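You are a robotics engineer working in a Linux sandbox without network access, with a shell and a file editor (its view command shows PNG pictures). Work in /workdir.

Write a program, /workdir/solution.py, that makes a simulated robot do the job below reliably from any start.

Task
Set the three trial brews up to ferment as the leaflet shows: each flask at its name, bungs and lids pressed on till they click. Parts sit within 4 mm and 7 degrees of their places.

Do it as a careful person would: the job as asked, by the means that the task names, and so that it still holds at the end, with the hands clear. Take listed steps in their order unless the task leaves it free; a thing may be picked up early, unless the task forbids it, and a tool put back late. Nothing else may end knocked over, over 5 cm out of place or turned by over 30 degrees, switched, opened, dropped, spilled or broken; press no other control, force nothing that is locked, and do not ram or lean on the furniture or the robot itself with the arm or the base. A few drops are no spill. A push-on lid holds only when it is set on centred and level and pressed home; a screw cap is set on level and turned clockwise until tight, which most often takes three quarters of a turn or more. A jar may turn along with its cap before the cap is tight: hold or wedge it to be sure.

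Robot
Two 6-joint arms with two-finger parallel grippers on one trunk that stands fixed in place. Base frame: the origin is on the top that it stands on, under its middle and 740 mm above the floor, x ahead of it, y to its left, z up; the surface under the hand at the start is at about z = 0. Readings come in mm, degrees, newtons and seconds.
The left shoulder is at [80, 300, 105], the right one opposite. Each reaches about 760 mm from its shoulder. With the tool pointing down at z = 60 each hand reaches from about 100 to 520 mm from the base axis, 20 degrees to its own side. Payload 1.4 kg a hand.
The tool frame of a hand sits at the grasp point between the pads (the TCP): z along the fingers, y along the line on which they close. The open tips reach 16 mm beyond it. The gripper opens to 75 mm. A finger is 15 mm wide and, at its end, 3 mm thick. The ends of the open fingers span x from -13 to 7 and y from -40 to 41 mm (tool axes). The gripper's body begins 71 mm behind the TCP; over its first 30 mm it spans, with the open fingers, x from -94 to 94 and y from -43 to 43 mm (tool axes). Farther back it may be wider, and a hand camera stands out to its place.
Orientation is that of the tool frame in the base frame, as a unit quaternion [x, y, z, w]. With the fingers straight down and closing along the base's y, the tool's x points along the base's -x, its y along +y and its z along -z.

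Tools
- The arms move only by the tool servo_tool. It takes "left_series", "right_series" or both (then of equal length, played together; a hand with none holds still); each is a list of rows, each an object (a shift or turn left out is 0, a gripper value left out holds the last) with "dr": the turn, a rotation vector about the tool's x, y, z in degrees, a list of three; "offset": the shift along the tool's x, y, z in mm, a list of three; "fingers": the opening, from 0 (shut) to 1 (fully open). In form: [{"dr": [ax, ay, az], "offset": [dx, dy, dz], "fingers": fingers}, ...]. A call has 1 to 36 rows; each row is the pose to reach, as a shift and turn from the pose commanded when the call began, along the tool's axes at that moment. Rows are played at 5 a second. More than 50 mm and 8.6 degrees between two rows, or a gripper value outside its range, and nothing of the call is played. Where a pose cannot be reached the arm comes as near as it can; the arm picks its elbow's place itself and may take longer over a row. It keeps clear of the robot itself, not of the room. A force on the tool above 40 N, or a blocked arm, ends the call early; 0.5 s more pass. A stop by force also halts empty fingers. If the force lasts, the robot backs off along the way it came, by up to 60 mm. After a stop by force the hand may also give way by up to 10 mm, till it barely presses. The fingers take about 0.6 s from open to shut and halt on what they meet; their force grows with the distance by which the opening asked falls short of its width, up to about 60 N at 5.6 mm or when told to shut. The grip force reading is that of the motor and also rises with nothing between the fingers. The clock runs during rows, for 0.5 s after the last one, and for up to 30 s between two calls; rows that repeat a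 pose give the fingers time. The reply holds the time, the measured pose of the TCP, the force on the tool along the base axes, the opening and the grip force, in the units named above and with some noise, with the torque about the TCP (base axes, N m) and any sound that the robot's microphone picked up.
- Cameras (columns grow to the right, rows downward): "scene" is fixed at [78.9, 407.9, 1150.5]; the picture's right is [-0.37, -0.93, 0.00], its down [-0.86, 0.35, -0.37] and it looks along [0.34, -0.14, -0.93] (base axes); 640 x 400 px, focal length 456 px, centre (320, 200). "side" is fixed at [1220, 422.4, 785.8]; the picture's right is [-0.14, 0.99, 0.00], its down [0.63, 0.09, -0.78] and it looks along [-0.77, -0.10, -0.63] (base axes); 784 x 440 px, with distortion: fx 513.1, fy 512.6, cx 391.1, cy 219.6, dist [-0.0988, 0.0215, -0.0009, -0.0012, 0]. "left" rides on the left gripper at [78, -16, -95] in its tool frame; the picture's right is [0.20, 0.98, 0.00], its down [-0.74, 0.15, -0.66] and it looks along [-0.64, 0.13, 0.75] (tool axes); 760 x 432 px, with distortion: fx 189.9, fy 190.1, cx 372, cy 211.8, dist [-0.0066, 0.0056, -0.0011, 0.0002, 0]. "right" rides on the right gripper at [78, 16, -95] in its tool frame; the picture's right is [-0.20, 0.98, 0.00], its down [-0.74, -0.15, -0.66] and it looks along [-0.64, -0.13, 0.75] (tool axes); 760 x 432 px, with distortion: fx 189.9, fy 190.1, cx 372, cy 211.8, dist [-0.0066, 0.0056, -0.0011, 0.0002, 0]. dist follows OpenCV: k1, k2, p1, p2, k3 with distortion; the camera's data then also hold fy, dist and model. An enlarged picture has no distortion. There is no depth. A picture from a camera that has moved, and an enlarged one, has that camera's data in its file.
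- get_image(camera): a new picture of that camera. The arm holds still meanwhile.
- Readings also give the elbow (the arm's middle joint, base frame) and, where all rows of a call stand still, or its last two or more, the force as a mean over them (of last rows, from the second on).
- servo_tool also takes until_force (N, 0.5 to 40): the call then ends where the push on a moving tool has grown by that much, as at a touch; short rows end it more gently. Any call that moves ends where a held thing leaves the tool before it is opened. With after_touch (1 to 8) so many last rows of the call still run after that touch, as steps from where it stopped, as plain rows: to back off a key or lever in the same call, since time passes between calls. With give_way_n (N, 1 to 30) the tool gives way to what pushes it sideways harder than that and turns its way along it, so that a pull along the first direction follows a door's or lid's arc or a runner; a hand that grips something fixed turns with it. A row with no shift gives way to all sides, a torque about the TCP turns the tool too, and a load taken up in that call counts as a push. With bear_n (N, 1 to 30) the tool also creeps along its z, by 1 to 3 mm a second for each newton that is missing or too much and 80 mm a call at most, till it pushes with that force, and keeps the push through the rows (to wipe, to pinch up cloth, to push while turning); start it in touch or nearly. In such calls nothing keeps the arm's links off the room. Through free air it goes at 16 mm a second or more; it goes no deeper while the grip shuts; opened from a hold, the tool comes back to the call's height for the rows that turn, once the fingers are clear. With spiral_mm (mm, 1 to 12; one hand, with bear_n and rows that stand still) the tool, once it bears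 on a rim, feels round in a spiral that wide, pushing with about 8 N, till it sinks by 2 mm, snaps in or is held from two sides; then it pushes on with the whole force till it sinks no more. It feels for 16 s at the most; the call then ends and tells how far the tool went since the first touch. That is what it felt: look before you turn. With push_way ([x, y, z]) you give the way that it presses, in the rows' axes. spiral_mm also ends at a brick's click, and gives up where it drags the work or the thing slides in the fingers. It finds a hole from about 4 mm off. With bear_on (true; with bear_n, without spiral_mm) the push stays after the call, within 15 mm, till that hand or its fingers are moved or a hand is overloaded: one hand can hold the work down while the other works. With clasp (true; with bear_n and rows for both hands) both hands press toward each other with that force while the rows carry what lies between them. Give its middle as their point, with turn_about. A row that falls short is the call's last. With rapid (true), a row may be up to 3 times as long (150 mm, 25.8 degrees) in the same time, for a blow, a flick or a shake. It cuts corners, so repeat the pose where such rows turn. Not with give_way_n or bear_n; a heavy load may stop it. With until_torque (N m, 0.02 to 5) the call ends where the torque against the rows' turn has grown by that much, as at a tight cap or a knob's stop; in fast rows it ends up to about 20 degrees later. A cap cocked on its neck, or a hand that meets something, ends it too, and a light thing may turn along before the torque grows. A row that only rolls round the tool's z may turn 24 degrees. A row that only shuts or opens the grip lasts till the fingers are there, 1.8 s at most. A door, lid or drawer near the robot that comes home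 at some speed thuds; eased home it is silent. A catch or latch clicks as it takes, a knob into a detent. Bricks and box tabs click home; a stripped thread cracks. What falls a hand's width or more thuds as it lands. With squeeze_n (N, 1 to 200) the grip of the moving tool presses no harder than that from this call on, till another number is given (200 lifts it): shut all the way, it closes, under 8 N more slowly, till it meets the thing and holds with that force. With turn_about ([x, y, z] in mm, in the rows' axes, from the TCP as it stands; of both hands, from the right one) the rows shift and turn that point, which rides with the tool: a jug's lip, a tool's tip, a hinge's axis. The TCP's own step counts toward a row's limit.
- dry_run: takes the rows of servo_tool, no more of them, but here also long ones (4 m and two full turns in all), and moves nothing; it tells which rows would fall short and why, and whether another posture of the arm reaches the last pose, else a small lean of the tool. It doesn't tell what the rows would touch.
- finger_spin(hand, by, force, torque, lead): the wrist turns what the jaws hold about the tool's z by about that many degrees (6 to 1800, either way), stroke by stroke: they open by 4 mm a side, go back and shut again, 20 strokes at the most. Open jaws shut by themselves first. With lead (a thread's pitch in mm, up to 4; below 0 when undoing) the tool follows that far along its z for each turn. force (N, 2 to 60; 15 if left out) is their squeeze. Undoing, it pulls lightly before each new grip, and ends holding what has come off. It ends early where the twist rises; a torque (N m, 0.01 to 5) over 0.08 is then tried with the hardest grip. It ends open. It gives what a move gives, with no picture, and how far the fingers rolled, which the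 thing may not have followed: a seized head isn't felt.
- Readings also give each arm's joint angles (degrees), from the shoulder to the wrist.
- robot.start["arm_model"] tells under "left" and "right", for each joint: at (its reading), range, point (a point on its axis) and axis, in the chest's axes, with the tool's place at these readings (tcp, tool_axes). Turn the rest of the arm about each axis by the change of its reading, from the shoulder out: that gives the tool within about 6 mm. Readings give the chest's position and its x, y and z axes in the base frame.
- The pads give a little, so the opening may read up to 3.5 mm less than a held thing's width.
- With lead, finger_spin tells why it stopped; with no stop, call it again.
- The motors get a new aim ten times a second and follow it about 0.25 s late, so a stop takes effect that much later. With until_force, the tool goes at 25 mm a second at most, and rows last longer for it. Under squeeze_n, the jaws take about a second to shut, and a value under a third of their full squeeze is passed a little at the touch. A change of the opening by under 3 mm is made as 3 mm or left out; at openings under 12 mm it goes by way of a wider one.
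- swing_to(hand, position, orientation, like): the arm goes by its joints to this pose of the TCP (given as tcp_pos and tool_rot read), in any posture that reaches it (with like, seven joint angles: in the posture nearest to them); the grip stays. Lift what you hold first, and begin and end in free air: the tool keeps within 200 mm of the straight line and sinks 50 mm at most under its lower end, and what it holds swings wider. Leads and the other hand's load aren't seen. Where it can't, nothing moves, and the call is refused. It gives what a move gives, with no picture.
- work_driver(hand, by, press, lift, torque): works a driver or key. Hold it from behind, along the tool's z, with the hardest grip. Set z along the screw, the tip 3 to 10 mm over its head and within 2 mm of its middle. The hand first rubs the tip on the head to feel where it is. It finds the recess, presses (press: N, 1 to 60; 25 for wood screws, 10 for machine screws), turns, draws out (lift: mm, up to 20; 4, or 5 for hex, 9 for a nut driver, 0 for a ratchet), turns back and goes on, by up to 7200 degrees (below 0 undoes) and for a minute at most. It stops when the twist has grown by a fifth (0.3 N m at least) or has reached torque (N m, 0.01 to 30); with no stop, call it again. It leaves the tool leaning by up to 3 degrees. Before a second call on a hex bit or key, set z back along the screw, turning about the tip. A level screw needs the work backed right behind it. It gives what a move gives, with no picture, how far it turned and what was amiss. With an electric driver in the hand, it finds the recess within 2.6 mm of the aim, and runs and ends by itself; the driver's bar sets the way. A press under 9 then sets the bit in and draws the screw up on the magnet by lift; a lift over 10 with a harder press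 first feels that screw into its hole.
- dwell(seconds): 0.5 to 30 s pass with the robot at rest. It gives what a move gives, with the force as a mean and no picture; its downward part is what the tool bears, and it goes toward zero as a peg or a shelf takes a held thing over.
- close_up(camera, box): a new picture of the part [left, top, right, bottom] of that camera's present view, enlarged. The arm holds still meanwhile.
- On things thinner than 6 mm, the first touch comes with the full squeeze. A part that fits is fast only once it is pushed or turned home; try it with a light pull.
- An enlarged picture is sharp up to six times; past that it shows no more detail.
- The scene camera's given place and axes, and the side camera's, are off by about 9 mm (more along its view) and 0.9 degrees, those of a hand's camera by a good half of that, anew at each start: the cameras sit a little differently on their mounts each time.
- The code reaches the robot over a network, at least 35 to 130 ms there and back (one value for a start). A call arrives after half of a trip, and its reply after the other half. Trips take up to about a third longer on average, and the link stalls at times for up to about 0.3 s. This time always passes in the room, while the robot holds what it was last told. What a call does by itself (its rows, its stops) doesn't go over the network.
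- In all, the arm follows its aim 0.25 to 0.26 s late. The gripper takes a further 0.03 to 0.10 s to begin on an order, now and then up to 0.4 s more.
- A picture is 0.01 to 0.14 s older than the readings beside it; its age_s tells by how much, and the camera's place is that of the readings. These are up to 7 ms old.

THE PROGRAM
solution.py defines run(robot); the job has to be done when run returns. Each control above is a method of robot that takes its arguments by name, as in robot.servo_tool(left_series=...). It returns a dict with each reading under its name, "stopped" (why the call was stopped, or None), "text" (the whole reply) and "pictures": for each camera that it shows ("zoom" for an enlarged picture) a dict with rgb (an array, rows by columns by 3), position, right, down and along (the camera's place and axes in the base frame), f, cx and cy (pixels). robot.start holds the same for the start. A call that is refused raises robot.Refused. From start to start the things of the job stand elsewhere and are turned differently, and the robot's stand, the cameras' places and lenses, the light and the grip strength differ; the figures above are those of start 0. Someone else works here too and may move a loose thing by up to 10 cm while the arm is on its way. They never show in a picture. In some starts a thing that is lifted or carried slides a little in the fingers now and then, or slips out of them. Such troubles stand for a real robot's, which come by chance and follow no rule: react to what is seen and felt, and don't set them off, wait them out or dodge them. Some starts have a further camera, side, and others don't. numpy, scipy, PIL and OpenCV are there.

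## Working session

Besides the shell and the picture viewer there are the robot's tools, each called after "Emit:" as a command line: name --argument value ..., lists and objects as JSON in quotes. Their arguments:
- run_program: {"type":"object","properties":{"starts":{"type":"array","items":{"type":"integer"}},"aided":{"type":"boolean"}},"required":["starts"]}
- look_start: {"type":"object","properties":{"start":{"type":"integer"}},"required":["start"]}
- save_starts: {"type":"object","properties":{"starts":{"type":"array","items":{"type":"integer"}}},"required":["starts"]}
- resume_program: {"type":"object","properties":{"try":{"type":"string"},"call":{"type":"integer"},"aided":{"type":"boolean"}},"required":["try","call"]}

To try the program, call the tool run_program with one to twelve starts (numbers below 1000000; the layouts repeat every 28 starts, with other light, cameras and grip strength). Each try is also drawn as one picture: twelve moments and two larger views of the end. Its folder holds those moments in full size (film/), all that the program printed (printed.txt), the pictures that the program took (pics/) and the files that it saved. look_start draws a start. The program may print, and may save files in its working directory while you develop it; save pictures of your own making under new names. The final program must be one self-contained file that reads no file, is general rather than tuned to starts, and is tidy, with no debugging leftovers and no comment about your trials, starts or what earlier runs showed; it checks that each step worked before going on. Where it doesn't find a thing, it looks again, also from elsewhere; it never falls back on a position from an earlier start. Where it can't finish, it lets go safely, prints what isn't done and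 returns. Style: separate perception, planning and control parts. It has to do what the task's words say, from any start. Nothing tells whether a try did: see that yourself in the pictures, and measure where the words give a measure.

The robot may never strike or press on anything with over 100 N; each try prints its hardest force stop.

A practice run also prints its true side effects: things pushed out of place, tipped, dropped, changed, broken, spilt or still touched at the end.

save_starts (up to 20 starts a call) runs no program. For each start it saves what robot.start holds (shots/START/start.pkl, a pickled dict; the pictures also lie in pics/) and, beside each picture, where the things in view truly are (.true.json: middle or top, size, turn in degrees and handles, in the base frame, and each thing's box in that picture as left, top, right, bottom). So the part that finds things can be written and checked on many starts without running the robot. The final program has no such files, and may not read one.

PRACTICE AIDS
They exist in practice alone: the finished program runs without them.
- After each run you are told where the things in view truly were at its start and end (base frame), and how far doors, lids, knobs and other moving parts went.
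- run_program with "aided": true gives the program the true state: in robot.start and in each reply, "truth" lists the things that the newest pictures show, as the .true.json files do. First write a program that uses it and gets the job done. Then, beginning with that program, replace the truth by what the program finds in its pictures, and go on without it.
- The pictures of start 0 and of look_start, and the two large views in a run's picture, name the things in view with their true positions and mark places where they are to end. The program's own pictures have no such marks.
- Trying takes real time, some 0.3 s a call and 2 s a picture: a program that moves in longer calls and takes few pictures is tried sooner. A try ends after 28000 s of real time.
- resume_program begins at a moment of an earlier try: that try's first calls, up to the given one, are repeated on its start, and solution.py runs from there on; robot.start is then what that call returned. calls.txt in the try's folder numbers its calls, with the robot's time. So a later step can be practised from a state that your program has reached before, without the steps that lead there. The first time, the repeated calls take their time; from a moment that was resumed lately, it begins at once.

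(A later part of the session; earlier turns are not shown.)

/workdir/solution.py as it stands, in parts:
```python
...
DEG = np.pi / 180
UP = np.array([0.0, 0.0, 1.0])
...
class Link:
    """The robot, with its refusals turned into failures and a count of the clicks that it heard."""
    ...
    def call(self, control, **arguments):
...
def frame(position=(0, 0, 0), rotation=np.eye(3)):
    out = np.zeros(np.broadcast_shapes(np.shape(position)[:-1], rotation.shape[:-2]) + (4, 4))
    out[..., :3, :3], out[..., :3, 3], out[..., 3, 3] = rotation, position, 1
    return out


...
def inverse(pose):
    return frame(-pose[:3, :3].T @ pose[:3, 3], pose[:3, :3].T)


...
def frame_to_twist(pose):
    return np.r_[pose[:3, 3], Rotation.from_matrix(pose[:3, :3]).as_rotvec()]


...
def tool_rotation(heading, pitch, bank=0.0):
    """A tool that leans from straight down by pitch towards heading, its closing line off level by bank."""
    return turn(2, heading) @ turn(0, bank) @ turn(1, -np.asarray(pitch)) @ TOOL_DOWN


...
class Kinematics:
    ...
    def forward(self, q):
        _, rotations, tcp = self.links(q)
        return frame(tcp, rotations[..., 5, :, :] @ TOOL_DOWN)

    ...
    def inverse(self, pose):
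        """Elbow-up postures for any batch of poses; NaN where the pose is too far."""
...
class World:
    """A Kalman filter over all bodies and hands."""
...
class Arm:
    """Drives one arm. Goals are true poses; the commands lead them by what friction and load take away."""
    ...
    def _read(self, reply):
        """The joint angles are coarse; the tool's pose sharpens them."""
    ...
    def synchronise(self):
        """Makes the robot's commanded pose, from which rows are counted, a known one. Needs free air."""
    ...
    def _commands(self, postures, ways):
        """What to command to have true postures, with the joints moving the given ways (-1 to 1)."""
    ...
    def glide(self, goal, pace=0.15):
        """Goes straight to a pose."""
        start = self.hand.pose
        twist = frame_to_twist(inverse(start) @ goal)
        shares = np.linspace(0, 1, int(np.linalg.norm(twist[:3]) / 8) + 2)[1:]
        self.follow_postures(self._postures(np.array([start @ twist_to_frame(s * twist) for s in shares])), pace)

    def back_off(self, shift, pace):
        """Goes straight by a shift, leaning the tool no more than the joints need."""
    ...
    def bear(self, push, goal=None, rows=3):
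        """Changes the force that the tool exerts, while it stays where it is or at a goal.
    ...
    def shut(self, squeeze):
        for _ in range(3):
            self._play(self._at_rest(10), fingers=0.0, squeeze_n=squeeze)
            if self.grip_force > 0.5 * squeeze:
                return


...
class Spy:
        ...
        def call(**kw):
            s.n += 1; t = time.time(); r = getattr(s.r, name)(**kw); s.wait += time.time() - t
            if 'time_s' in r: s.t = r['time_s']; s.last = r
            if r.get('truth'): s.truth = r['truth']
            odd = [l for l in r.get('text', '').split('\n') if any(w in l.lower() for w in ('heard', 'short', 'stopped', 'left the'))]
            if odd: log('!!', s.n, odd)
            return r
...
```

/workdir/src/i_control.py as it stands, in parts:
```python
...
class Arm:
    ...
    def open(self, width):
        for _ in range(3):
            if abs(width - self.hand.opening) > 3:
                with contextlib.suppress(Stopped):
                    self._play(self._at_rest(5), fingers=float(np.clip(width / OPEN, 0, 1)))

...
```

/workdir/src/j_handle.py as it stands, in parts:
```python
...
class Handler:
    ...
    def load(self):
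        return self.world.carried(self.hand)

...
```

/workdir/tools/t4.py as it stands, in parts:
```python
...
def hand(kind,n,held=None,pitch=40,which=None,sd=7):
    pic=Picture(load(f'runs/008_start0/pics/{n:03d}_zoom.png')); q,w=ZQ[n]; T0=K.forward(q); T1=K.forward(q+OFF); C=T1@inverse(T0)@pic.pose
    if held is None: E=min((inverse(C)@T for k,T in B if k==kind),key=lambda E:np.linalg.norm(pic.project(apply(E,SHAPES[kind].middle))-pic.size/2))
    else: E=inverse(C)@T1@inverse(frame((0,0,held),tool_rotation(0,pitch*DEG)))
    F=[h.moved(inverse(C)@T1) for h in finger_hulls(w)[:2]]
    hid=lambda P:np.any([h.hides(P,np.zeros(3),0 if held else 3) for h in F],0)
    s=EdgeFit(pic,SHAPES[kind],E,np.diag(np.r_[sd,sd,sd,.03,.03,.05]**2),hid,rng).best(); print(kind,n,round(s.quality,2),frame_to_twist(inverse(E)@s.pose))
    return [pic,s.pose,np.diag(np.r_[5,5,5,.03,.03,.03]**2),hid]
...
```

```bash
cd /workdir; cat src/d_world.py src/e_eyes.py
```

```text
# ======================================================================================
# PERCEPTION: what is known about arms, cameras and things, and how well
# ======================================================================================

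def spread(shift, angle_deg):
    """Six standard deviations of a pose; each argument is one number or three."""
    return np.r_[np.broadcast_to(shift, 3), np.broadcast_to(angle_deg, 3) * DEG]


class Body:
    """A thing or a camera, with its pose in the axes of its parent (None is the base)."""

    def __init__(self, kind, local, parent=None):
        self.kind, self.local, self.parent = kind, local, parent
        self.shape = SHAPES.get(kind)
        self.block = None

    @property
    def pose(self):
        return self.local if self.parent is None else self.parent.pose @ self.local

    @property
    def held(self):
        return isinstance(self.parent, Hand)

    @property
    def root(self):
        """The thing at the bottom of the stack that it is in."""
        return self.parent.root if isinstance(self.parent, Body) else self

    @property
    def slack(self):
        """How far it may shift between two looks: it slides in a grip, on the bench, or wobbles in a seat."""
        if self.held:
            return spread(3, 5)
        return spread((3, 3, 0.1), (0.1, 0.1, 1)) if self.parent is None else spread((1.5, 1.5, 0.5), 1.5)

    @property
    def looks(self):
        """The shapes that it may have now: a rubber bung gives in a grip."""
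        share = (self.parent.opening + 1.2) / self.shape.size if self.kind == "bung" and self.held else 1
        return [self.shape] + [Squashed(self.shape, self.local[1, :3], max(share, 0.8))] * bool(share < 0.97)

    def hulls(self):
        pose = self.pose
        return [hull.moved(pose) for hull in self.shape.hulls]

    def jacobian(self, size):
        """How the errors in the filter move this body, in its own axes."""
        out = np.zeros((6, size))
        if self.parent is not None:
            out += adjoint(inverse(self.local)) @ self.parent.jacobian(size)
        out[:, self.block] += np.eye(6)
        return out

    def correct(self, step):
        self.local = self.local @ twist_to_frame(step)


class Hand:
    """Where a tool truly is. The arm's foot is a little off, and each joint departs from its reading
    by an offset, by flex and play that follow the motor's torque, and by a wobble."""

    DOUBT = np.array([[0.1, 1, 1, 3, 1.5, 1.5], [0.02, 0.02, 0.02, 0.3, 0.5, 0.5], [0.15, 0.12, 0.12, 0.25, 0.15, 0.15],
                      [0.06, 0.04, 0.04, 0.08, 0.1, 0.1]]) * DEG
    USUAL = np.array([[0] * 6, [-0.02, -0.02, -0.02, -0.3, -0.5, -0.5], [-0.14, -0.14, -0.14, -0.1, -0.05, -0.05],
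                      [0] * 6]) * DEG
    shape = None

    def __init__(self, side):
        self.side, self.kinematics = side, Kinematics(side)
        self.foot = Body("foot", frame(self.kinematics.base))
        self.errors = self.USUAL.copy()
        self.read, self.command = np.zeros(6), np.zeros(6)
        self.opening, self.home = OPEN, self.kinematics.base          # home: where the tool was at the start
        self.block = None

    def causes(self, read, lag):
        stiffness = self.kinematics.STIFFNESS
        torque = stiffness * lag - self.kinematics.gravity_torque(read)
        return np.array([np.ones(6), torque, np.tanh(torque / (0.1 * DEG * stiffness)), np.ones(6)])

    def departure(self, read, lag):
        """The true joint angles less the read ones, with the motors aiming lag ahead."""
        return (self.causes(read, lag) * self.errors).sum(0)

    @property
    def misplacement(self):
        return self.foot.pose @ frame(-self.kinematics.base)

    @property
    def posture(self):
        return self.read + self.departure(self.read, self.command - self.read)

    @property
    def pose(self):
        return self.misplacement @ self.kinematics.forward(self.posture)

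    def posture_for(self, poses):
        return self.kinematics.inverse(inverse(self.misplacement) @ poses)

    def room(self, postures):
        """How far the joints are from their limits, truly and as read."""
        return np.minimum(self.kinematics.room(postures), self.kinematics.room(postures - self.errors[0]))

    def balls(self, postures):
        balls = link_balls(self.kinematics, postures)
        balls[..., :3] = apply(self.misplacement, balls[..., :3])
        return balls

    def jacobian(self, size):
        posture = self.posture
        tool = self.kinematics.forward(posture)
        own_axes = np.kron(np.eye(2), tool[:3, :3].T) @ self.kinematics.jacobian(posture)
        out = adjoint(inverse(tool) @ frame(self.kinematics.base)) @ self.foot.jacobian(size)
        out[:, self.block] = np.hstack([own_axes * cause for cause in self.causes(self.read, self.command - self.read)])
        return out

    def correct(self, step):
        self.errors += step.reshape(self.errors.shape)


class World:
    """A Kalman filter over all bodies and hands."""

    def __init__(self):
        self.covariance = np.zeros((0, 0))
        self.members, self.things = [], []
        self.fence, self.berth = None, 0.0          # berth: a further margin that the robot wants round itself
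        self.hands = {side: self.add(Hand(side), Hand.DOUBT.ravel()) for side in ("left", "right")}
        for hand in self.hands.values():
            self.add(hand.foot, spread((12, 12, 6), (1, 1, 1.5)))

    def add(self, member, sigmas):
        size = len(self.covariance)
        member.block = slice(size, size + len(sigmas))
        self.covariance = np.pad(self.covariance, (0, len(sigmas)))
        self.members.append(member)
        self.loosen(member, sigmas)
        return member

    def all(self, *kinds):
        return [thing for thing in self.things if thing.kind in kinds]

    def one(self, kind):
        return self.all(kind)[0]

    def carried(self, hand):
        return next((thing for thing in self.things if thing.parent is hand), None)

    def loosen(self, member, sigmas):
        self.covariance[member.block, member.block] += np.diag(np.square(sigmas))

    def shake(self, hand):
        """The joints may have settled otherwise in their play."""
        self.loosen(hand, np.r_[np.zeros(18), np.full(6, 0.15 * DEG)])

    def reset(self, body, local, parent, sigmas):
        """Forgets where a body was."""
        body.local, body.parent = local, parent
        self.covariance[body.block, :] = self.covariance[:, body.block] = 0
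        self.loosen(body, sigmas)

    def relation(self, body, reference):
        """The body's pose in the axes of reference, and how the filter's errors move it."""
        size = len(self.covariance)
        if reference is None:
            return body.pose, body.jacobian(size)
        pose = inverse(reference.pose) @ body.pose
        return pose, body.jacobian(size) - adjoint(inverse(pose)) @ reference.jacobian(size)

    def doubt(self, body, reference):
        """The covariance of the body's pose relative to reference, in the body's axes."""
        jacobian = self.relation(body, reference)[1]
        return jacobian @ self.covariance @ jacobian.T

    def attach(self, body, parent):
        """From now on the body moves with parent."""
        change = np.eye(len(self.covariance))
        body.local, change[body.block] = self.relation(body, parent)
        body.parent = parent
        self.covariance = change @ self.covariance @ change.T

    def set_posture(self, hand, read):
        """Takes a new reading; the wobble is forgotten as far as the joints have moved."""
        travel = np.abs(read - hand.read)
        keep = np.exp(-(travel + 0.3 * travel.max()) / (5 * DEG))
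        rows = np.arange(hand.block.stop - 6, hand.block.stop)
        hand.read = read
        hand.errors[-1] *= keep
        self.covariance[rows, :] *= keep[:, None]
        self.covariance[:, rows] *= keep
        self.covariance[rows, rows] += (1 - keep ** 2) * Hand.DOUBT[-1] ** 2

    def observe(self, body, reference, pose, information, twist=np.zeros(6), limit=np.inf):
        """Takes in that the body lies at pose (moved by twist) in the axes of reference.

        Refuses, and gives False, if that is more than limit standard deviations from what is known.
        """
        values, vectors = np.linalg.eigh((information + information.T) / 2)
        whiten = (vectors * np.sqrt(np.maximum(values, 0))).T
        total = np.zeros(len(self.covariance))
        for turn_number in range(3):
            believed, jacobian = self.relation(body, reference)
            miss = whiten @ (twist - frame_to_twist(inverse(pose) @ believed))
            effect = whiten @ jacobian
            weight = np.linalg.inv(effect @ self.covariance @ effect.T + np.eye(6))
            if turn_number == 0 and miss @ weight @ miss > limit ** 2:
                return False
            gain = self.covariance @ effect.T @ weight
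            step = gain @ (miss + effect @ total) - total
            total += step
            for member in self.members:
                member.correct(step[member.block])
        self.covariance -= gain @ effect @ self.covariance
        self.covariance = (self.covariance + self.covariance.T) / 2
        return True

    def settle(self, thing, seat):
        """Takes in that a thing sits on a seat."""
        place = seat.pose if seat.base is None else inverse(seat.base.pose) @ seat.pose
        sigmas = spread((seat.play, seat.play, 0.3), (0.4, 0.4, 60))
        self.observe(thing, seat.base, upright(place[:3, 3], yaw_of(thing.local)), np.diag(sigmas ** -2))


# ======================================================================================
# PERCEPTION: taking pictures and reading things from them
# ======================================================================================

class Camera(Body):
    """A fixed camera, or one that rides on a hand."""

    def __init__(self, name, data, hand):
        self.lens = Picture(data)
        self.mount = self.lens.pose if hand is None else inverse(hand.kinematics.forward(hand.read)) @ self.lens.pose
        self.balance = np.ones(3)
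        super().__init__(name, self.mount, hand)

    def sees(self, points):
        return self.lens.contains(apply(inverse(self.pose), points))

    def box_round(self, points, margin):
        """The part of the view that holds these points, with a margin in mm; None if it has none of them."""
        points = apply(inverse(self.pose), points)
        points = points[points[:, 2] > 15]
        if not self.lens.contains(points).any():
            return None
        pixels, pad = self.lens.project(points), margin * self.lens.focal / points[:, 2:]
        low, high = np.maximum((pixels - pad).min(0), 0), np.minimum((pixels + pad).max(0), self.lens.size)
        half = np.maximum(high - low, self.lens.size / 6) / 2
        middle = np.clip((low + high) / 2, half, self.lens.size - half)
        return [int(v) for v in (*(middle - half), *(middle + half))]


class Group:
    """Several bodies as one shape, in the axes of the first."""

    def __init__(self, bodies, hidden):
        self.bodies, self.hidden = bodies, hidden
        self.poses = [inverse(bodies[0].pose) @ body.pose for body in bodies]

    def outline(self, eye):
        parts = []
        for body, pose in zip(self.bodies, self.poses):
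            part = body.shape.outline(apply(inverse(pose), eye))
            part = part.pick(part.seen & ~self.hidden(body, apply(body.pose, part.points)))
            parts.append(Outline(apply(pose, part.points), part.tangents @ pose[:3, :3].T,
                                 part.inward @ pose[:3, :3].T, part.inner, part.outer, True))
        return Outline.join(parts)


class Eyes:
    """Takes pictures and feeds what they show into the world's filter."""

    GOOD = 0.42          # the share of a thing's edges that must be found
    ENOUGH = {"bung": 0.46, "float": 0.5, "lid": 0.42, "cup": 0.48, **dict.fromkeys(VESSELS, 0.36)}

    def __init__(self, link, world):
        self.link, self.world = link, world
        self.rng = np.random.default_rng(0)
        self.cameras = {}
        for name in link.start["pictures"]:
            hand, data = world.hands.get(name), link.call("get_image", camera=name)["pictures"][name]
            doubt = spread((3, 3, 6), 0.5) if hand else spread((6, 6, 12), 0.8)
            self.cameras[name] = world.add(Camera(name, data, hand), doubt)
        self.fixed = [camera for camera in self.cameras.values() if camera.parent is None]
        self.overhead = min(self.fixed, key=lambda camera: camera.pose[2, 2])

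    def take(self, camera, box=None):
        if box is None:
            data = self.link.call("get_image", camera=camera.kind)["pictures"][camera.kind]
        else:
            data = self.link.call("close_up", camera=camera.kind, box=box)["pictures"]["zoom"]
        picture, hand = Picture(data, camera.balance), camera.parent
        if hand is not None:
            read = hand.kinematics.inverse(picture.pose @ inverse(camera.mount))
            if np.abs(read - hand.read).max() < 1.5 * DEG:
                self.world.set_posture(hand, read)
        return picture

    # ---------------------------------------------------------------- what hides what

    def robot_parts(self, camera):
        """The robot as hulls and balls, less what lies round this camera."""
        hulls, balls = list(MAST), []
        for hand in self.world.hands.values():
            pose = hand.pose
            hulls += [hull.moved(pose) for hull in finger_hulls(hand.opening) + [GRIPPER_BODY]]
            hulls += foot_hulls(hand.kinematics)
            balls.append(hand.balls(hand.posture))
            if camera.parent is not hand:
                own = camera_balls(hand.kinematics)
                balls.append(np.c_[apply(pose, own[:, :3]), own[:, 3]])
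        return hulls, np.concatenate(balls)

    def hidden_test(self, camera, ignore=()):
        """A function that tells which points of a body the camera can't see for other things."""
        eye = camera.pose[:3, 3]
        robot_hulls, balls = self.robot_parts(camera)
        things = {thing: thing.hulls() for thing in self.world.things if thing not in ignore}
        margin = 0.5 if camera.parent else 3.0

        def hidden(body, points):
            length = np.linalg.norm(points - eye, axis=1)
            rays = (points - eye) / length[:, None]
            along = np.clip(rays @ (balls[:, :3] - eye).T, 0, length[:, None])
            out = (np.linalg.norm(eye + along[..., None] * rays[:, None] - balls[:, :3], axis=2) < balls[:, 3]).any(1)
            for hull in robot_hulls:
                out |= hull.hides(points, eye, margin)
            for thing, hulls in things.items():
                if thing is not body:
                    touching = body is not None and (thing is body.parent or thing.parent is body)
                    for hull in hulls:
                        out |= hull.hides(points, eye, -0.3 if touching else 1.0)
            return out

        return hidden

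    def in_view(self, camera, body, ignore=()):
        """The share of a body's edges that the camera would see now."""
        outline = body.shape.outline(apply(inverse(body.pose), camera.pose[:3, 3]))
        points = apply(body.pose, outline.points[outline.seen])
        return np.mean(camera.sees(points) & ~self.hidden_test(camera, ignore)(body, points)) if len(points) else 0

    # ---------------------------------------------------------------- measuring

    def sight(self, camera, picture, body, shape=None, slack=spread(0.4, 0.4)):
        """Fits a body to a picture, without believing it yet."""
        expected, _ = self.world.relation(body, camera)
        covariance = self.world.doubt(body, camera) + np.diag(slack ** 2)
        test, pose = self.hidden_test(camera), camera.pose

        def hidden(points):
            return np.zeros(len(points), bool) if shape else test(body, apply(pose, points))

        fits = [EdgeFit(picture, looks, expected, covariance, hidden, self.rng).best()
                for looks in ([shape] if shape else body.looks)]
        return max(filter(None, fits), key=lambda fit: fit.quality, default=None)

    def believe(self, camera, body, sighting, floor=None):
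        """Takes a sighting in, with the errors that a picture has beyond its noise."""
        middle = np.zeros(3) if body.shape is None else body.shape.middle
        ray = apply(inverse(sighting.pose), np.zeros(3)) - middle
        errors = np.diag((spread(0.15, 0.35) if floor is None else floor) ** 2)
        errors[:3, :3] += np.outer(ray, ray) * 0.003 ** 2
        about_middle = adjoint(frame(middle))
        errors = about_middle @ errors @ about_middle.T
        information = np.linalg.solve(np.eye(6) + sighting.information @ errors, sighting.information)
        return self.world.observe(body, camera, sighting.pose, information, sighting.twist, limit=6.5)

    def measure(self, camera, picture, body):
        """Measures a body where it is thought to be, if it shows plainly."""
        sighting = self.sight(camera, picture, body)
        return sighting is not None and sighting.quality > 0.5 and self.believe(camera, body, sighting)

    def track(self, camera, picture, body, slack):
        """Measures a body that may have shifted by about slack since it was last seen."""
        near = self.sight(camera, picture, body)
        far = self.sight(camera, picture, body, slack=np.maximum(slack, spread(2.5, 1)))
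        known, enough = near.quality if near else 0, self.ENOUGH.get(body.kind, self.GOOD)
        if known > enough and (far is None or far.quality < known + 0.08) and self.believe(camera, body, near):
            return True
        if far is None or far.quality < max(enough, self.GOOD):
            return False
        self.world.loosen(body, slack)
        if camera.parent is not None and not body.held:
            self.world.shake(camera.parent)
        return self.believe(camera, body, far)

    def close_up(self, camera, bodies, points=None):
        """A picture that just holds these bodies, or these points on them."""
        if points is None:
            points = np.concatenate([apply(body.pose, body.shape.corners) for body in bodies])
        doubt = max(np.sqrt(np.diag(self.world.doubt(body, camera))[:3].max()) for body in bodies)
        box = camera.box_round(points, 5 + 2.5 * doubt)
        return None if box is None else self.take(camera, box)

    def look(self, camera, bodies, slack=None):
        """Measures in one close-up those of the bodies that are in view; gives those that were seen."""
        bodies = [body for body in bodies if self.in_view(camera, body) > 0.15]
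        picture = self.close_up(camera, bodies) if bodies else None
        return [body for body in bodies if picture is not None
                and self.track(camera, picture, body, body.slack if slack is None else slack)]

    def look_round(self, camera, picture):
        """Measures the things that stand in the camera's whole view, which calibrates it and its arm."""
        eye = camera.pose[:3, 3]
        near = [thing for thing in self.world.things if thing.kind != "leaflet" and not thing.held
                and thing.shape.size / np.linalg.norm(apply(thing.pose, thing.shape.middle) - eye) > 0.1
                and self.in_view(camera, thing) > 0.3]
        near.sort(key=lambda thing: -thing.shape.size)
        if near and np.diag(self.world.doubt(near[0], camera))[3:].max() > DEG ** 2:
            sighting = self.sight(camera, picture, near[0], Group(near, self.hidden_test(camera)))
            if sighting is None or sighting.quality < 0.35:
                return []
            self.believe(camera, near[0], sighting, spread(3, 0.7))
        return [thing for thing in near if self.measure(camera, picture, thing)]

    def sees_float(self, camera, cup):
        """Whether a float shows in a cup's mouth; None if the camera can't look in."""
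        if not self.look(camera, [cup]):
            return None
        eye, top = apply(inverse(cup.pose), camera.pose[:3, 3]), FLOAT_SEAT[2] + SHAPES["float"].height
        points = np.vstack([ring(2, top), ring(5, top)])
        at_rim = points + (eye - points) * (cup.shape.height - top) / (eye[2] - top)
        points = apply(cup.pose, points[np.hypot(at_rim[:, 0], at_rim[:, 1]) < 12])
        lids = [thing for thing in self.world.things if thing.parent is cup]
        points = points[~self.hidden_test(camera, lids)(cup, points)]
        if len(points) < 5:
            return None
        picture = self.close_up(camera, [cup])
        colours = picture.colours(picture.project(apply(inverse(camera.pose), points))[None])
        return bool(likeness(colours, MATERIAL_INDEX["yellow"]).mean() > 0.4)

    # ---------------------------------------------------------------- setting the cameras up

    def balance_colours(self, camera, picture):
        """Takes out the camera's colour cast, judging by the bench between the robot's feet and ahead."""
        points = self.rng.uniform((60, -350, 0), (560, 500, 0), (4000, 3))
        points = points[camera.sees(points)]
        points = points[~self.hidden_test(camera)(None, points)] if self.world.things else points
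        if len(points) < 50:
            return
        colours = picture.colours(picture.project(apply(inverse(camera.pose), points))[None])[0]
        bench = np.array(MATERIALS["table"][0], float)
        miss = np.linalg.norm(chroma(colours) - chroma(bench), axis=1)
        colour = np.median(colours[miss <= np.percentile(miss, 40)], axis=0)
        for _ in range(3):
            colour = np.median(colours[np.linalg.norm(chroma(colours) - chroma(colour), axis=1) < 0.04], axis=0)
        gain = bench / colour
        camera.balance = camera.balance * np.clip(gain / gain.mean(), 0.75, 1.33)

    def find_fingers(self, camera):
        """Measures how a hand camera sits, from the open fingers in its picture."""
        hand, shape = camera.parent, open_fingers_shape()
        picture = self.take(camera, camera.box_round(apply(hand.pose, shape.corners), 10))
        expected, _ = self.world.relation(hand, camera)
        sighting = EdgeFit(picture, shape, expected, self.world.doubt(hand, camera),
                           lambda points: np.zeros(len(points), bool), self.rng).best()
        return sighting is not None and sighting.quality > 0.55 and self.believe(camera, hand, sighting, spread(0.5, 0.8))
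```

```bash
cd /workdir; grep -n checkpoint runs/058_start28/log.txt; awk '/checkpoint/{c++} c>=7' runs/058_start28/log.txt | cut -c1-130 | grep -v round | head -90
```

```text
55:== checkpoint 50 placed 0 real 148 wait 141
104:== checkpoint 93 placed 1 real 269 wait 257
149:== checkpoint 133 placed 2 real 377 wait 359
204:== checkpoint 182 placed 3 real 562 wait 540
258:== checkpoint 230 placed 4 real 700 wait 674
345:== checkpoint 310 placed 5 real 923 wait 888
464:== checkpoint 422 placed 6 real 1228 wait 1183
== checkpoint 422 placed 6 real 1228 wait 1183
[422 t502] place bung:ci
 chose ('bung', 'cider') 1.02 [385.9  -8.3]
 [422 t502] park R 1.22
 [422 t502] take L bung h-6/p35
  [428] left bung 85/85 at [385.9  -8.2   0.1] tilt 0.0
  [429] glide miss [-2.4  1.6 -4.2] z 47.1
  [430] come_in miss [-1.5 -0.  -0.7] z 34.9
  [431] left bung 85/84 at [385.8  -8.2   0.2] tilt 0.0
  [432] shut 28.3 35.9
  [433] left bung 81/80 at [14.9  0.8 31. ] tilt 0.1 w 28.3
  [434] glide miss [-0.3  1.7 -3.9] z 60.2
  [435] left bung 79/79 at [14.8  0.8 31. ] tilt 0.4 w 28.3
 [435 t519] put L on cider
  leaving 0.95 h0/p35
  [441] scene cider 47/58 off [14.  -2.4 33.5] tilt [ 1. -0.] w 28.3
  [442] left cider 20/68, bung 79/80 off [-0.9 -0.2 32.5] tilt [ 1.3 -0. ] w 28.3
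  [443] come_in miss [-0.  -0.3 -3.5] z 207.3
  [444] left cider 67/67, bung 83/83 off [-1.9 -0.  26.7] tilt [ 0.6 -0.2] w 35.7
  [445] come_in miss [-1.2 -0.6 -1.6] z 204.6
  [446] left cider 67/68, bung 82/82 off [-2.8 -0.5 24.2] tilt [1.  0.3] w 35.7
  [447] come_in miss [-0.3  0.8  0.5] z 204.4
  [448] left cider 67/67, bung 84/84 off [-1.7  0.8 23.9] tilt [ 0.3 -0.1] w 35.7
  [449] come_in miss [-1.1 -0.3 -1.3] z 202.0
  [450] left cider 66/66, bung 83/83 off [-2.5 -0.1 21.7] tilt [ 0.6 -0.2] w 35.7
  [451] come_in miss [-0.4  0.5 -0.5] z 203.2
  [452] left cider 67/67, bung 83/83 off [-1.3  0.5 22.9] tilt [0.2 0.2] w 35.7
  [452 t540] _lower L on cider h0/p35
   [453] glide miss [1.  0.8 2.2] z 194.9
   [454] left cider 66/66, bung 80/80 off [-0.1  1.4 14.3] tilt [0. 0.] w 35.7
   [456] bear -8.4 [543.6 298.5 192.5] F [-0.8, -0.5, 5.5]
   [457] left cider 66/66, bung 79/79 off [-0.7  2.3 12.3] tilt [ 0.1 -0.2] w 35.7
   [458] bear -11.2 [543.3 297.7 192.2] F [-0.9, 0.0, 9.4]
   [459] left cider 64/64, bung 78/78 off [-0.6  2.6 12.1] tilt [0.2 0. ] w 35.7
   [460] bear -12.6 [543.1 297.2 189.6] F [1.2, -0.9, 11.0]
   [461] left cider 65/65, bung 77/77 off [-0.9  1.5  9.4] tilt [ 0.4 -1.1] w 35.7
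  [461 t549] _fasten L on cider 
   [462] bear -11.2 [543.7 296.5 188.9] F [0.2, 0.6, 8.3]
   [463] left cider 63/63, bung 75/75 off [-0.7  1.4  8.7] tilt [ 0.4 -0.6] w 35.7
   [465] bear -19.6 [544.  295.9 188.6] F [-1.4, -0.5, 17.8]
   [466] left cider 65/64, bung 76/77 off [-0.7  1.4  6.8] tilt [ 0.3 -1.1] w 35.7
   [468] bear -26.6 [544.3 297.2 184.3] F [-0.3, 0.8, 23.7]
   [469] left cider 65/65, bung 71/75 off [-1.1  1.8  5.7] tilt [ 3.4 -1.9] w 35.7
   !! 470 ['stopped in row 4 (left hand): the arm was blocked; the commanded pose is now the measured one']
   FAIL bear stopped in row 4 (left hand): the arm was blocked; the commanded pose is now the measured one
   [471] left cider 65/65, bung 27/75 off [1.  1.3 4.6] tilt [ 7.6 -2.6] w 35.3
   !! 475 ['stopped in row 4 (left hand): the arm was blocked; the commanded pose is now the measured one']
   !! 476 ['stopped in row 7 (left hand): the arm was blocked; the commanded pose is now the measured one']
   FAIL bear stopped in row 7 (left hand): the arm was blocked; the commanded pose is now the measured one
   [477] left cider 29/68, bung 55/62 off [2.2 0.1 6.5] tilt [0.  1.8] w 34.3
   !! 481 ['stopped in row 4 (left hand): the arm was blocked; the commanded pose is now the measured one']
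   !! 482 ['stopped in row 7 (left hand): the arm was blocked; the commanded pose is now the measured one']
   FAIL bear stopped in row 7 (left hand): the arm was blocked; the commanded pose is now the measured one
   [483] left cider 69/69, bung 53/52 off [ 1.3 -0.2  6.4] tilt [ 3.  -0.5] w 34.3
   !! 487 ['stopped in row 4 (left hand): the arm was blocked; the commanded pose is now the measured one']
   !! 488 ['stopped in row 7 (left hand): the arm was blocked; the commanded pose is now the measured one']
   FAIL bear stopped in row 7 (left hand): the arm was blocked; the commanded pose is now the measured one
   [489] left cider 73/72, bung 58/58 off [1.4 0.3 6.4] tilt [2.8 1.2] w 34.3
   [492] bear -11.2 [544.  294.8 181.2] F [-1.0, 1.3, 13.6]
   [493] left cider 35/72, bung 58/59 off [1.  0.2 5.8] tilt [4.6 0.8] w 34.3
   !! 494 ['stopped in row 4 (left hand): the arm was blocked; the commanded pose is now the measured one']
   !! 495 ['stopped in row 7 (left hand): the arm was blocked (hand on something outside); the commanded pose is now the measured 
   FAIL bear stopped in row 7 (left hand): the arm was blocked (hand on something outside); the commanded pose is now the measured
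   [496] left cider 68/66, bung NO -/- off [3.  0.2 1.1] tilt [-0.7 -0.2] w 34.3
   [497] bear 0.0 [546.1 295.  178.6] F [-2.6, 0.2, 2.3]
   [498] glide miss [-1.2 -0.6 -3.6] z 177.8
   [499] left cider 63/64, bung 37/53 off [-2.6 -0.   3. ] tilt [-1.  -0.7] w 34.3
   [502] bear -11.2 [543.3 290.7 177.2] F [-3.2, -0.4, 10.7]
   [503] left cider 60/60, bung 42/53 off [-8.1 -0.7  4.1] tilt [-2.9  0.2] w 34.3
   [505] bear -19.6 [546.1 291.5 175.6] F [-4.3, -0.2, 19.6]
   [506] left cider 56/57, bung 49/55 off [-2.7 -0.   2.5] tilt [-0.6 -0.5] w 34.3
   !! 507 ['stopped in row 4 (left hand): the arm was blocked (hand on something outside); the commanded pose is now the measured 
   !! 508 ['stopped in row 7 (left hand): the arm was blocked (hand on something outside); the commanded pose is now the measured 
   FAIL bear stopped in row 7 (left hand): the arm was blocked (hand on something outside); the commanded pose is now the measured
   [509] left cider 62/61, bung 58/61 off [-3.9 -0.8  3. ] tilt [ 0.7 -0.9] w 34.3
   !! 514 ['stopped in row 4 (left hand): the arm was blocked (hand on something outside); the commanded pose is now the measured 
   FAIL bear stopped in row 4 (left hand): the arm was blocked (hand on something outside); the commanded pose is now the measured
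   [515] left cider 54/54, bung 58/64 off [-5.4 -1.   3.6] tilt [ 1.5 -1.1] w 34.3
   !! 520 ['stopped in row 4 (left hand): the arm was blocked (hand on something outside); the commanded pose is now the measured 
   FAIL bear stopped in row 4 (left hand): the arm was blocked (hand on something outside); the commanded pose is now the measured
   [521] left cider 64/64, bung 70/72 off [-4.1 -0.5  2.8] tilt [ 1.4 -0.7] w 34.3
   !! 525 ['stopped in row 4 (left hand): the arm was blocked (hand on something outside); the commanded pose is now the measured 
   !! 526 ['stopped in row 7 (left hand): the arm was blocked (hand on something outside); the commanded pose is now the measured 
   FAIL bear stopped in row 7 (left hand): the arm was blocked (hand on something outside); the commanded pose is now the measured
   [527] left cider 53/55, bung 63/67 off [-5.5 -0.8  2.9] tilt [ 2.3 -1.5] w 34.3
   !! 532 ['stopped in row 4 (left hand): the arm was blocked (hand on something outside); the commanded pose is now the measured 
   FAIL bear stopped in row 4 (left hand): the arm was blocked (hand on something outside); the commanded pose is now the measured
   [533] left cider 64/65, bung 71/78 off [-4.3 -0.1  2.5] tilt [ 1.2 -0.7] w 34.3
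   [535] bear -11.2 [545.7 290.3 177.1] F [-5.5, -1.0, 12.3]
   [536] left cider 58/59, bung 67/69 off [-7.   0.1  3. ] tilt [ 2.2 -0.8] w 34.3
```

```bash
cd /workdir; ls tools | tr '\n' ' '; grep -l bear_n tools/* old* 2>/dev/null; ls; sed -n 466,477p runs/058_start28/calls.txt | cut -c1-300; cat tools/x60.py
```

```text
build.sh cam.py debug.py dev.py e1.py e2.py e3.py e4.py fitarm.py fitstand.py geo.py k0.py kin.py lab.py mont.py sub.py t1.py t10.py t11.py t12.py t13.py t14.py t15.py t16.py t17.py t18.py t19.py t2.py t20.py t21.py t22.py t23.py t24.py t25.py t26.py t3.py t30.py t31.py t32.py t33.py t34.py t35.py t36.py t37.py t4.py t5.py t50.py t51.py t52.py t53.py t54.py t55.py t56.py t57.py t6.py t60.py t61.py t62.py t63.py t64.py t65.py t7.py t8.py t9.py truth.py x1.py x10.py x11.py x12.py x2.py x20.py x21.py x3.py x4.py x40.py x41.py x42.py x43.py x44.py x5.py x50.py x6.py x60.py x61.py x7.py x8.py x9.py xc.py NOTES.md
__pycache__
out
pics
runs
shots
solution.py
src
start0
tools
466 553.9 s close_up
467 555.6 s servo_tool
468 557.0 s servo_tool
469 557.2 s close_up
470 559.2 s servo_tool
471 559.4 s close_up
472 561.0 s servo_tool
473 562.5 s servo_tool
474 563.9 s servo_tool
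475 565.9 s servo_tool
476 568.4 s servo_tool
477 568.6 s close_up
def dry(arm, poses, fingers=None):
    base = inverse(arm.kinematics.forward(arm.hand.command))
    rows = [{"offset": t[:3].tolist(), "dr": np.degrees(t[3:]).tolist(), **({'fingers': fingers} if fingers is not None else {})} for t in (frame_to_twist(base @ p) for p in poses)]
    return SPY.r.dry_run(**{arm.side + '_series': rows})['text']
def probe(self, goal, start):
    K = self.kinematics; end = self._postures(goal); c = self._commands([end], [np.zeros(6)])[0]; P = K.forward(c)
    print('cmd', P[:3, 3], np.degrees(tool_angles(P)), np.degrees(c), 'opening', self.hand.opening)
    for f in (None, 0.45, 0.3):
        for d in ((0, 0, 0), (0, 0, -6), (-5, 0, 0), (5, 0, 0), (10, 0, 0), (0, 0, 8), (0, -10, 0), (0, 10, 0)):
            t = dry(self, [shifted(P, d)], f); print(f, d, t[:200].replace('\n', ' ') if 'short' in t else 'ok')
    raise SystemExit
Arm.come_in = probe; Job.leave = lambda s: None
```

```bash
cd /workdir; for s in 41 45; do echo == $s; grep -n -m3 FAIL runs/058_start$s/log.txt | cut -c1-150; done; n=$(grep -n -m1 FAIL runs/058_start41/log.txt | cut -d: -f1); sed -n "$((n-14)),$((n+30))p" runs/058_start41/log.txt | cut -c1-130 | grep -v round; n=$(grep -n -m1 FAIL runs/058_start45/log.txt | cut -d: -f1); sed -n "$((n-18)),$((n+24))p" runs/058_start45/log.txt | cut -c1-130 | grep -v round
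```

```text
== 41
118:   FAIL park stopped in row 24 (left hand): the arm was blocked; the commanded pose is now the measured one
125:  FAIL put stopped in row 16 (left hand): the arm was blocked; the commanded pose is now the measured one
133:  FAIL put stopped in row 10 (left hand): the arm was blocked; the commanded pose is now the measured one
== 45
188:  FAIL put the plum can't be set down as it is held
193:  FAIL put the plum can't be set down as it is held
198:  FAIL put the plum can't be set down as it is held
  [94] left ginger 55/55 at [699.8 526.5   0.1] tilt 0.0
  [95] glide miss [ 0.5  2.  -2.2] z 145.1
  [96] come_in miss [ 0.9  1.7 -1.9] z 141.2
  [97] left ginger 55/56 at [699.1 528.5   0.1] tilt 0.1
  [98] come_in miss [-2.2 -0.1 -1.8] z 141.3
  [99] left ginger 58/57 at [698.9 529.4   0.1] tilt 0.1
  [100] come_in miss [ 0.8 -1.2  0.1] z 143.2
  [101] left ginger 58/60 at [699.1 529.5   0.1] tilt 0.1
  [102] shut 36.8 52.3
  [103] left ginger 54/55 at [138.1   0.6  36.2] tilt 0.4 w 36.8
  [103 t110] park L 0.34
   !! 104 ['stopped in row 24 (left hand): the arm was blocked; the commanded pose is now the measured one']
   FAIL park stopped in row 24 (left hand): the arm was blocked; the commanded pose is now the measured one
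 [104 t116] recover stopped in row 24 (left hand): the arm was blocked; the commanded pose is now the measured one
 [105 t117] put L on stand
  leaving 0.72 h-20/p75
  !! 107 ['stopped in row 16 (left hand): the arm was blocked; the commanded pose is now the measured one']
  true [('stand', [430, 235, 12], -129, 0), ('flask', [418, 240, 104], -110, 6)]
  FAIL put stopped in row 16 (left hand): the arm was blocked; the commanded pose is now the measured one
 [107 t121] recover stopped in row 16 (left hand): the arm was blocked; the commanded pose is now the measured one
 [108 t122] put L on stand
  leaving 0.72 h-20/p75
  !! 111 ['stopped in row 10 (left hand): the arm was blocked; the commanded pose is now the measured one']
  true [('flask', [384, 186, 101], -123, 3)]
  FAIL put stopped in row 10 (left hand): the arm was blocked; the commanded pose is now the measured one
 [111 t126] recover stopped in row 10 (left hand): the arm was blocked; the commanded pose is now the measured one
 [112 t127] put L on stand
  leaving 0.71 h-20/p75
  !! 115 ['stopped in row 8 (left hand): the arm was blocked; the commanded pose is now the measured one']
  true [('flask', [384, 185, 101], -124, 3)]
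  FAIL put stopped in row 8 (left hand): the arm was blocked; the commanded pose is now the measured one
[115 t130] recover stopped in row 8 (left hand): the arm was blocked; the commanded pose is now the measured one
leaving 0.64 h-12/p75
[116 t131] put L on bench
 leaving 0.64 h-12/p75
 !! 118 ['stopped in row 32 (left hand): the arm was blocked; the commanded pose is now the measured one']
 true [('flask', [613, 547, 109], -110, 8)]
  [153] left plum 55/55 at [822.8 334.5  -0.1] tilt 0.0
  [154] glide miss [ 0.2 -2.6 -4.7] z 140.9
  [155] come_in miss [ 0.6 -0.4 -4.7] z 138.1
  [156] left plum 51/52 at [823.8 333.9  -0.2] tilt 0.0
  [157] come_in miss [ 0.4 -0.2 -3.2] z 139.6
  [158] left plum 54/54 at [824.1 333.7  -0.2] tilt 0.0
  [159] come_in miss [-1.6  0.  -1.3] z 141.5
  [160] left plum 58/59 at [824.3 333.6  -0.2] tilt 0.0
  [161] come_in miss [ 0.2  0.8 -1.4] z 141.4
  [162] left plum 54/54 at [824.4 333.5  -0.2] tilt 0.0
  [163] shut 36.5 52.1
  [164] left plum 51/54 at [141.4   1.5 -13.4] tilt 0.3 w 36.5
  [164 t194] park L 0.04
  [166] left plum 49/47 at [141.6   1.3 -13.3] tilt 0.9 w 36.4
 [166 t200] put L on stand
  leaving -1.0 h37/p100
  true [('flask', [528, 320, 161], -142, 1)]
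  FAIL put the plum can't be set down as it is held
 [166 t200] recover the plum can't be set down as it is held
 [166 t200] put L on stand
  leaving -1.0 h37/p100
  true [('flask', [528, 320, 161], -142, 1)]
  FAIL put the plum can't be set down as it is held
 [166 t200] recover the plum can't be set down as it is held
 [166 t200] put L on stand
  leaving -1.0 h37/p100
  true [('flask', [528, 320, 161], -142, 1)]
  FAIL put the plum can't be set down as it is held
[166 t200] recover the plum can't be set down as it is held
leaving 0.11 h-0/p100
[166 t200] put L on bench
 leaving 0.11 h-0/p100
 [172] scene plum 98/97 off [-2.7 -2.9 35.8] tilt [0.1 0.1] w 36.4
 [173] side plum 71/73 off [-3.  -2.4 35.7] tilt [ 0.2 -0.1] w 36.4
 [174] left plum 48/53 off [-3.  -2.4 35.3] tilt [ 0.2 -0.1] w 36.4
 !! 175 ['stopped in row 10 (left hand): the arm was blocked; the commanded pose is now the measured one']
 FAIL come_in stopped in row 10 (left hand): the arm was blocked; the commanded pose is now the measured one
 true [('flask', [818, 337, 79], -145, 2)]
[175 t212] recover stopped in row 10 (left hand): the arm was blocked; the commanded pose is now the measured one
```

```bash
cd /workdir; python3 -c "
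import json
for t in json.load(open('shots/0/pics/000_scene.true.json')) if __import__('os').path.exists('shots/0/pics/000_scene.true.json') else []: print(t)
" | cut -c1-160; ls shots/0 shots/0/pics | head -20
```

```text
time_s
things
shots/0:
pics
start.pkl

shots/0/pics:
000_left.json
000_left.png
000_left.true.json
000_right.json
000_right.png
000_right.true.json
000_scene.json
000_scene.png
000_scene.true.json
000_side.json
000_side.png
000_side.true.json
```

View /workdir/start0/pics/000_scene.png

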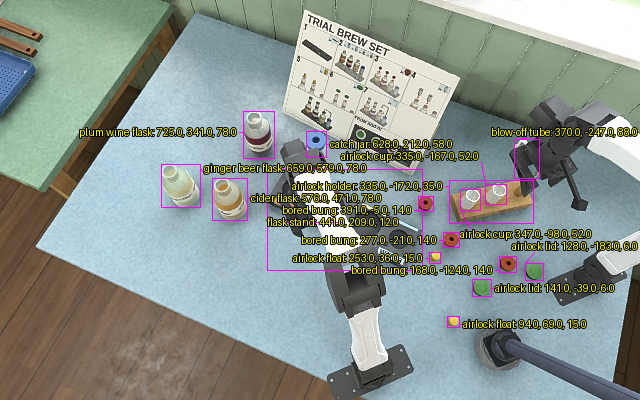

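```bash
cd /workdir; cat > tools/e5.py <<'EOF'
def run(robot):
    np.set_printoptions(precision=1, suppress=True, linewidth=200)
    link, world = Link(robot), World()
    arm = Arm(link, world, 'left'); hand = arm.hand; K = hand.kinematics
    arm.synchronise(); arm.back_off(140 * UP, .4)
    b = 42 * DEG
    def at(r, z, p=35): return frame(K.base + (r * np.cos(b), r * np.sin(b), z), tool_rotation(b, p * DEG))
    def raw(cmds, **o):
        base = inverse(K.forward(hand.command))
        rows = [{"offset": t[:3].tolist(), "dr": np.degrees(t[3:]).tolist()} for t in (frame_to_twist(base @ K.forward(c)) for c in cmds)]
        r = link.call('servo_tool', left_series=rows, **o); hand.command = cmds[-1]; arm._read(r)
        return r
    def lead(c): return np.degrees(c - hand.read), round(float(np.linalg.norm((K.forward(c) - K.forward(hand.read))[:3, 3]))), round(float(np.degrees(np.linalg.norm(frame_to_twist(inverse(K.forward(c)) @ K.forward(hand.read))[3:]))), 1)
    def reset(R, p):
        arm.push = np.zeros(3); arm.in_step = False; hand.command = hand.read
        arm.glide(at(R, 60, p), .3); arm.synchronise(); arm.glide(at(R, 8, p), .2)
        for f in (3, 6): arm.bear(-f * UP)
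    arm.glide(at(400, 220), .4); arm.shut(30)
    for R, p in ((490, 35), (420, 60)):
        reset(R, p)
        def cmd(f): arm.push = -f * UP; return arm._commands([q0], [np.zeros(6)])[0]
        for name, seq in (('pulse30', [14, 22, 30, 30, 30, 22, 14, 14]), ('pulse34', [14, 22, 29, 34, 34, 34, 34, 34, 28, 21, 14, 14]), ('long34', [14, 22, 29] + [34] * 14 + [28, 21, 14, 14]),
                          ('fast to 22', [14, 22, 22]), ('fast to 26', [14, 20, 26, 26]), ('fast to 28', [14, 21, 28, 28]), ('34 to 26', [14, 22, 29, 34, 34, 34, 26, 26]), ('to 30', [12, 18, 24, 30, 30])):
            q0 = hand.posture
            cmds = np.array([cmd(f) for f in seq]); big = cmds[np.argmax(seq)]
            try: r = raw(cmds)
            except Failure as e: print(name, str(e)[:100]); continue
            print(R, name, 'peak', *lead(big), 'end', *lead(cmds[-1])[1:], 'F', r['left_force'], 't', r['time_s'], (r['stopped'] or '')[:60])
            if r['stopped']: reset(R, p)
            else: arm.bear(-6 * UP)
        q0 = hand.posture
        for f in (20, 30):
            way = (-UP) @ K.forward(hand.command)[:3, :3]
            r = link.call('servo_tool', left_series=[{}] * 12, bear_n=f, push_way=way.tolist()); was = hand.pose; arm._read(r)
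            print('bear_n', f, r['left_force'], r['time_s'], r['stopped'], (hand.pose - was)[:3, 3], r['text'].split('\n')[:2])
        reset(R, p)
        arm.push = np.zeros(3); arm.glide(at(400, 220), .3)
EOF
cat src/[a-i]_*.py tools/e5.py > solution.py; python3 -m py_compile solution.py
```

```text
(no output)
```

Emit:
run_program --starts '[0]' --aided true

```text
start 0: the program crashed; ended at 73 s after 49 calls; force stops 1, the hardest at 42 N; side effects: none; picture: runs/059_start0/film.png
truly, at the start (base frame, mm): flask stand middle [441.0, 209.0, 12.0], turned -139.0 degrees; cider flask middle [576.0, 471.0, 78.0], turned -145.0 degrees; plum wine flask middle [725.0, 341.0, 78.0], turned -140.0 degrees; ginger beer flask middle [659.0, 579.0, 78.0], turned -106.0 degrees; catch jar middle [628.0, 212.0, 58.0], turned -134.0 degrees; airlock cup middle [347.0, -98.0, 52.0], turned -99.0 degrees; airlock float middle [253.0, 36.0, 15.0], turned -136.0 degrees; airlock cup middle [335.0, -167.0, 52.0], turned -99.0 degrees; airlock float middle [94.0, 69.0, 15.0], turned -147.0 degrees; blow-off tube middle [370.0, -247.0, 88.0], turned 173.0 degrees; bored bung middle [391.0, -5.0, 14.0], turned -153.0 degrees; bored bung middle [277.0, -21.0, 14.0], turned -101.0 degrees; bored bung middle [168.0, -124.0, 14.0], turned -133.0 degrees; airlock lid middle [141.0, -39.0, 6.0], turned -133.0 degrees; airlock lid middle [128.0, -183.0, 6.0], turned -140.0 degrees; airlock holder middle [335.0, -172.0, 35.0], turned -99.0 degrees
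truly, at the end (base frame, mm): flask stand middle [441.0, 209.0, 12.0], turned -139.0 degrees; cider flask middle [576.0, 471.0, 78.0], turned -145.0 degrees; plum wine flask middle [725.0, 341.0, 78.0], turned -140.0 degrees; ginger beer flask middle [659.0, 579.0, 78.0], turned -106.0 degrees; catch jar middle [628.0, 212.0, 58.0], turned -134.0 degrees; airlock cup middle [347.0, -98.0, 52.0], turned -99.0 degrees; airlock float middle [253.0, 36.0, 15.0], turned -136.0 degrees; airlock cup middle [335.0, -167.0, 52.0], turned -99.0 degrees; airlock float middle [94.0, 69.0, 15.0], turned -147.0 degrees; blow-off tube middle [370.0, -247.0, 88.0], turned 173.0 degrees; bored bung middle [391.0, -5.0, 14.0], turned -153.0 degrees; bored bung middle [277.0, -21.0, 14.0], turned -101.0 degrees; bored bung middle [168.0, -124.0, 14.0], turned -133.0 degrees; airlock lid middle [141.0, -39.0, 6.0], turned -133.0 degrees; airlock lid middle [128.0, -183.0, 6.0], turned -140.0 degrees; airlock holder middle [335.0, -172.0, 35.0], turned -99.0 degrees
and): the arm was blocked (hand on s
bear_n 20 [-3.7, -2.6, 20.0] 37.2 None [-0.   1.3 -2.1] ['time_s: 37.2', 'left_tcp_pos: [420.0, 628.8, 24.7]']
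bear_n 30 [-8.9, -7.3, 29.0] 40.2 None [-0.5 -0.7 -7. ] ['time_s: 40.2', 'left_tcp_pos: [419.4, 628.1, 17.8]']
pulse30 servo_tool was refused: row 1 steps farther than a row can; nothing moved
pulse34 servo_tool was refused: row 1 steps farther than a row can; nothing moved
long34 servo_tool was refused: row 1 steps farther than a row can; nothing moved
fast to 22 servo_tool was refused: row 1 steps farther than a row can; nothing moved
fast to 26 servo_tool was refused: row 1 steps farther than a row can; nothing moved
fast to 28 servo_tool was refused: row 1 steps farther than a row can; nothing moved
34 to 26 servo_tool was refused: row 1 steps farther than a row can; nothing moved
to 30 servo_tool was refused: row 1 steps farther than a row can; nothing moved
bear_n 20 [-3.1, -1.3, 22.4] 65.5 None [-0.4  0.5 -1.6] ['time_s: 65.5', 'left_tcp_pos: [371.2, 582.7, 38.6]']
bear_n 30 [-4.7, -1.6, 31.0] 68.5 None [-0.6 -0.4 -5.2] ['time_s: 68.5', 'left_tcp_pos: [370.5, 582.4, 33.5]']
Traceback (most recent call last):
  File "solution.py", line 2286, in run
    reset(R, p)
    ~~~~~^^^^^^
  File "solution.py", line 2266, in reset
    arm.glide(at(R, 60, p), .3); arm.synchronise(); arm.glide(at(R, 8, p), .2)
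                                                    ~~~~~~~~~^^^^^^^^^^^^^^^^^
  File "solution.py", line 2192, in glide
    self.follow_postures(self._postures(np.array([start @ twist_to_frame(s * twist) for s in shares])), pace)
    ~~~~~~~~~~~~~~~~~~~~^^^^^^^^^^^^^^^^^^^^^^^^^^^^^^^^^^^^^^^^^^^^^^^^^^^^^^^^^^^^^^^^^^^^^^^^^^^^^^^^^^^^^
  File "solution.py", line 2181, in follow_postures
    self._move(rows, np.tanh((rows - before) / (0.15 * DEG)))
    ~~~~~~~~~~^^^^^^^^^^^^^^^^^^^^^^^^^^^^^^^^^^^^^^^^^^^^^^^
  File "solution.py", line 2163, in _move
    self._play(self._commands(postures, ways))
    ~~~~~~~~~~^^^^^^^^^^^^^^^^^^^^^^^^^^^^^^^^
  File "solution.py", line 2151, in _play
    raise Stopped(reply["stopped"])
<run_path>.Stopped: stopped in row 7 (left hand): the force on the tool passed its limit at 42 N (the readings are from after the stop); the commanded pose is now the measured one
```

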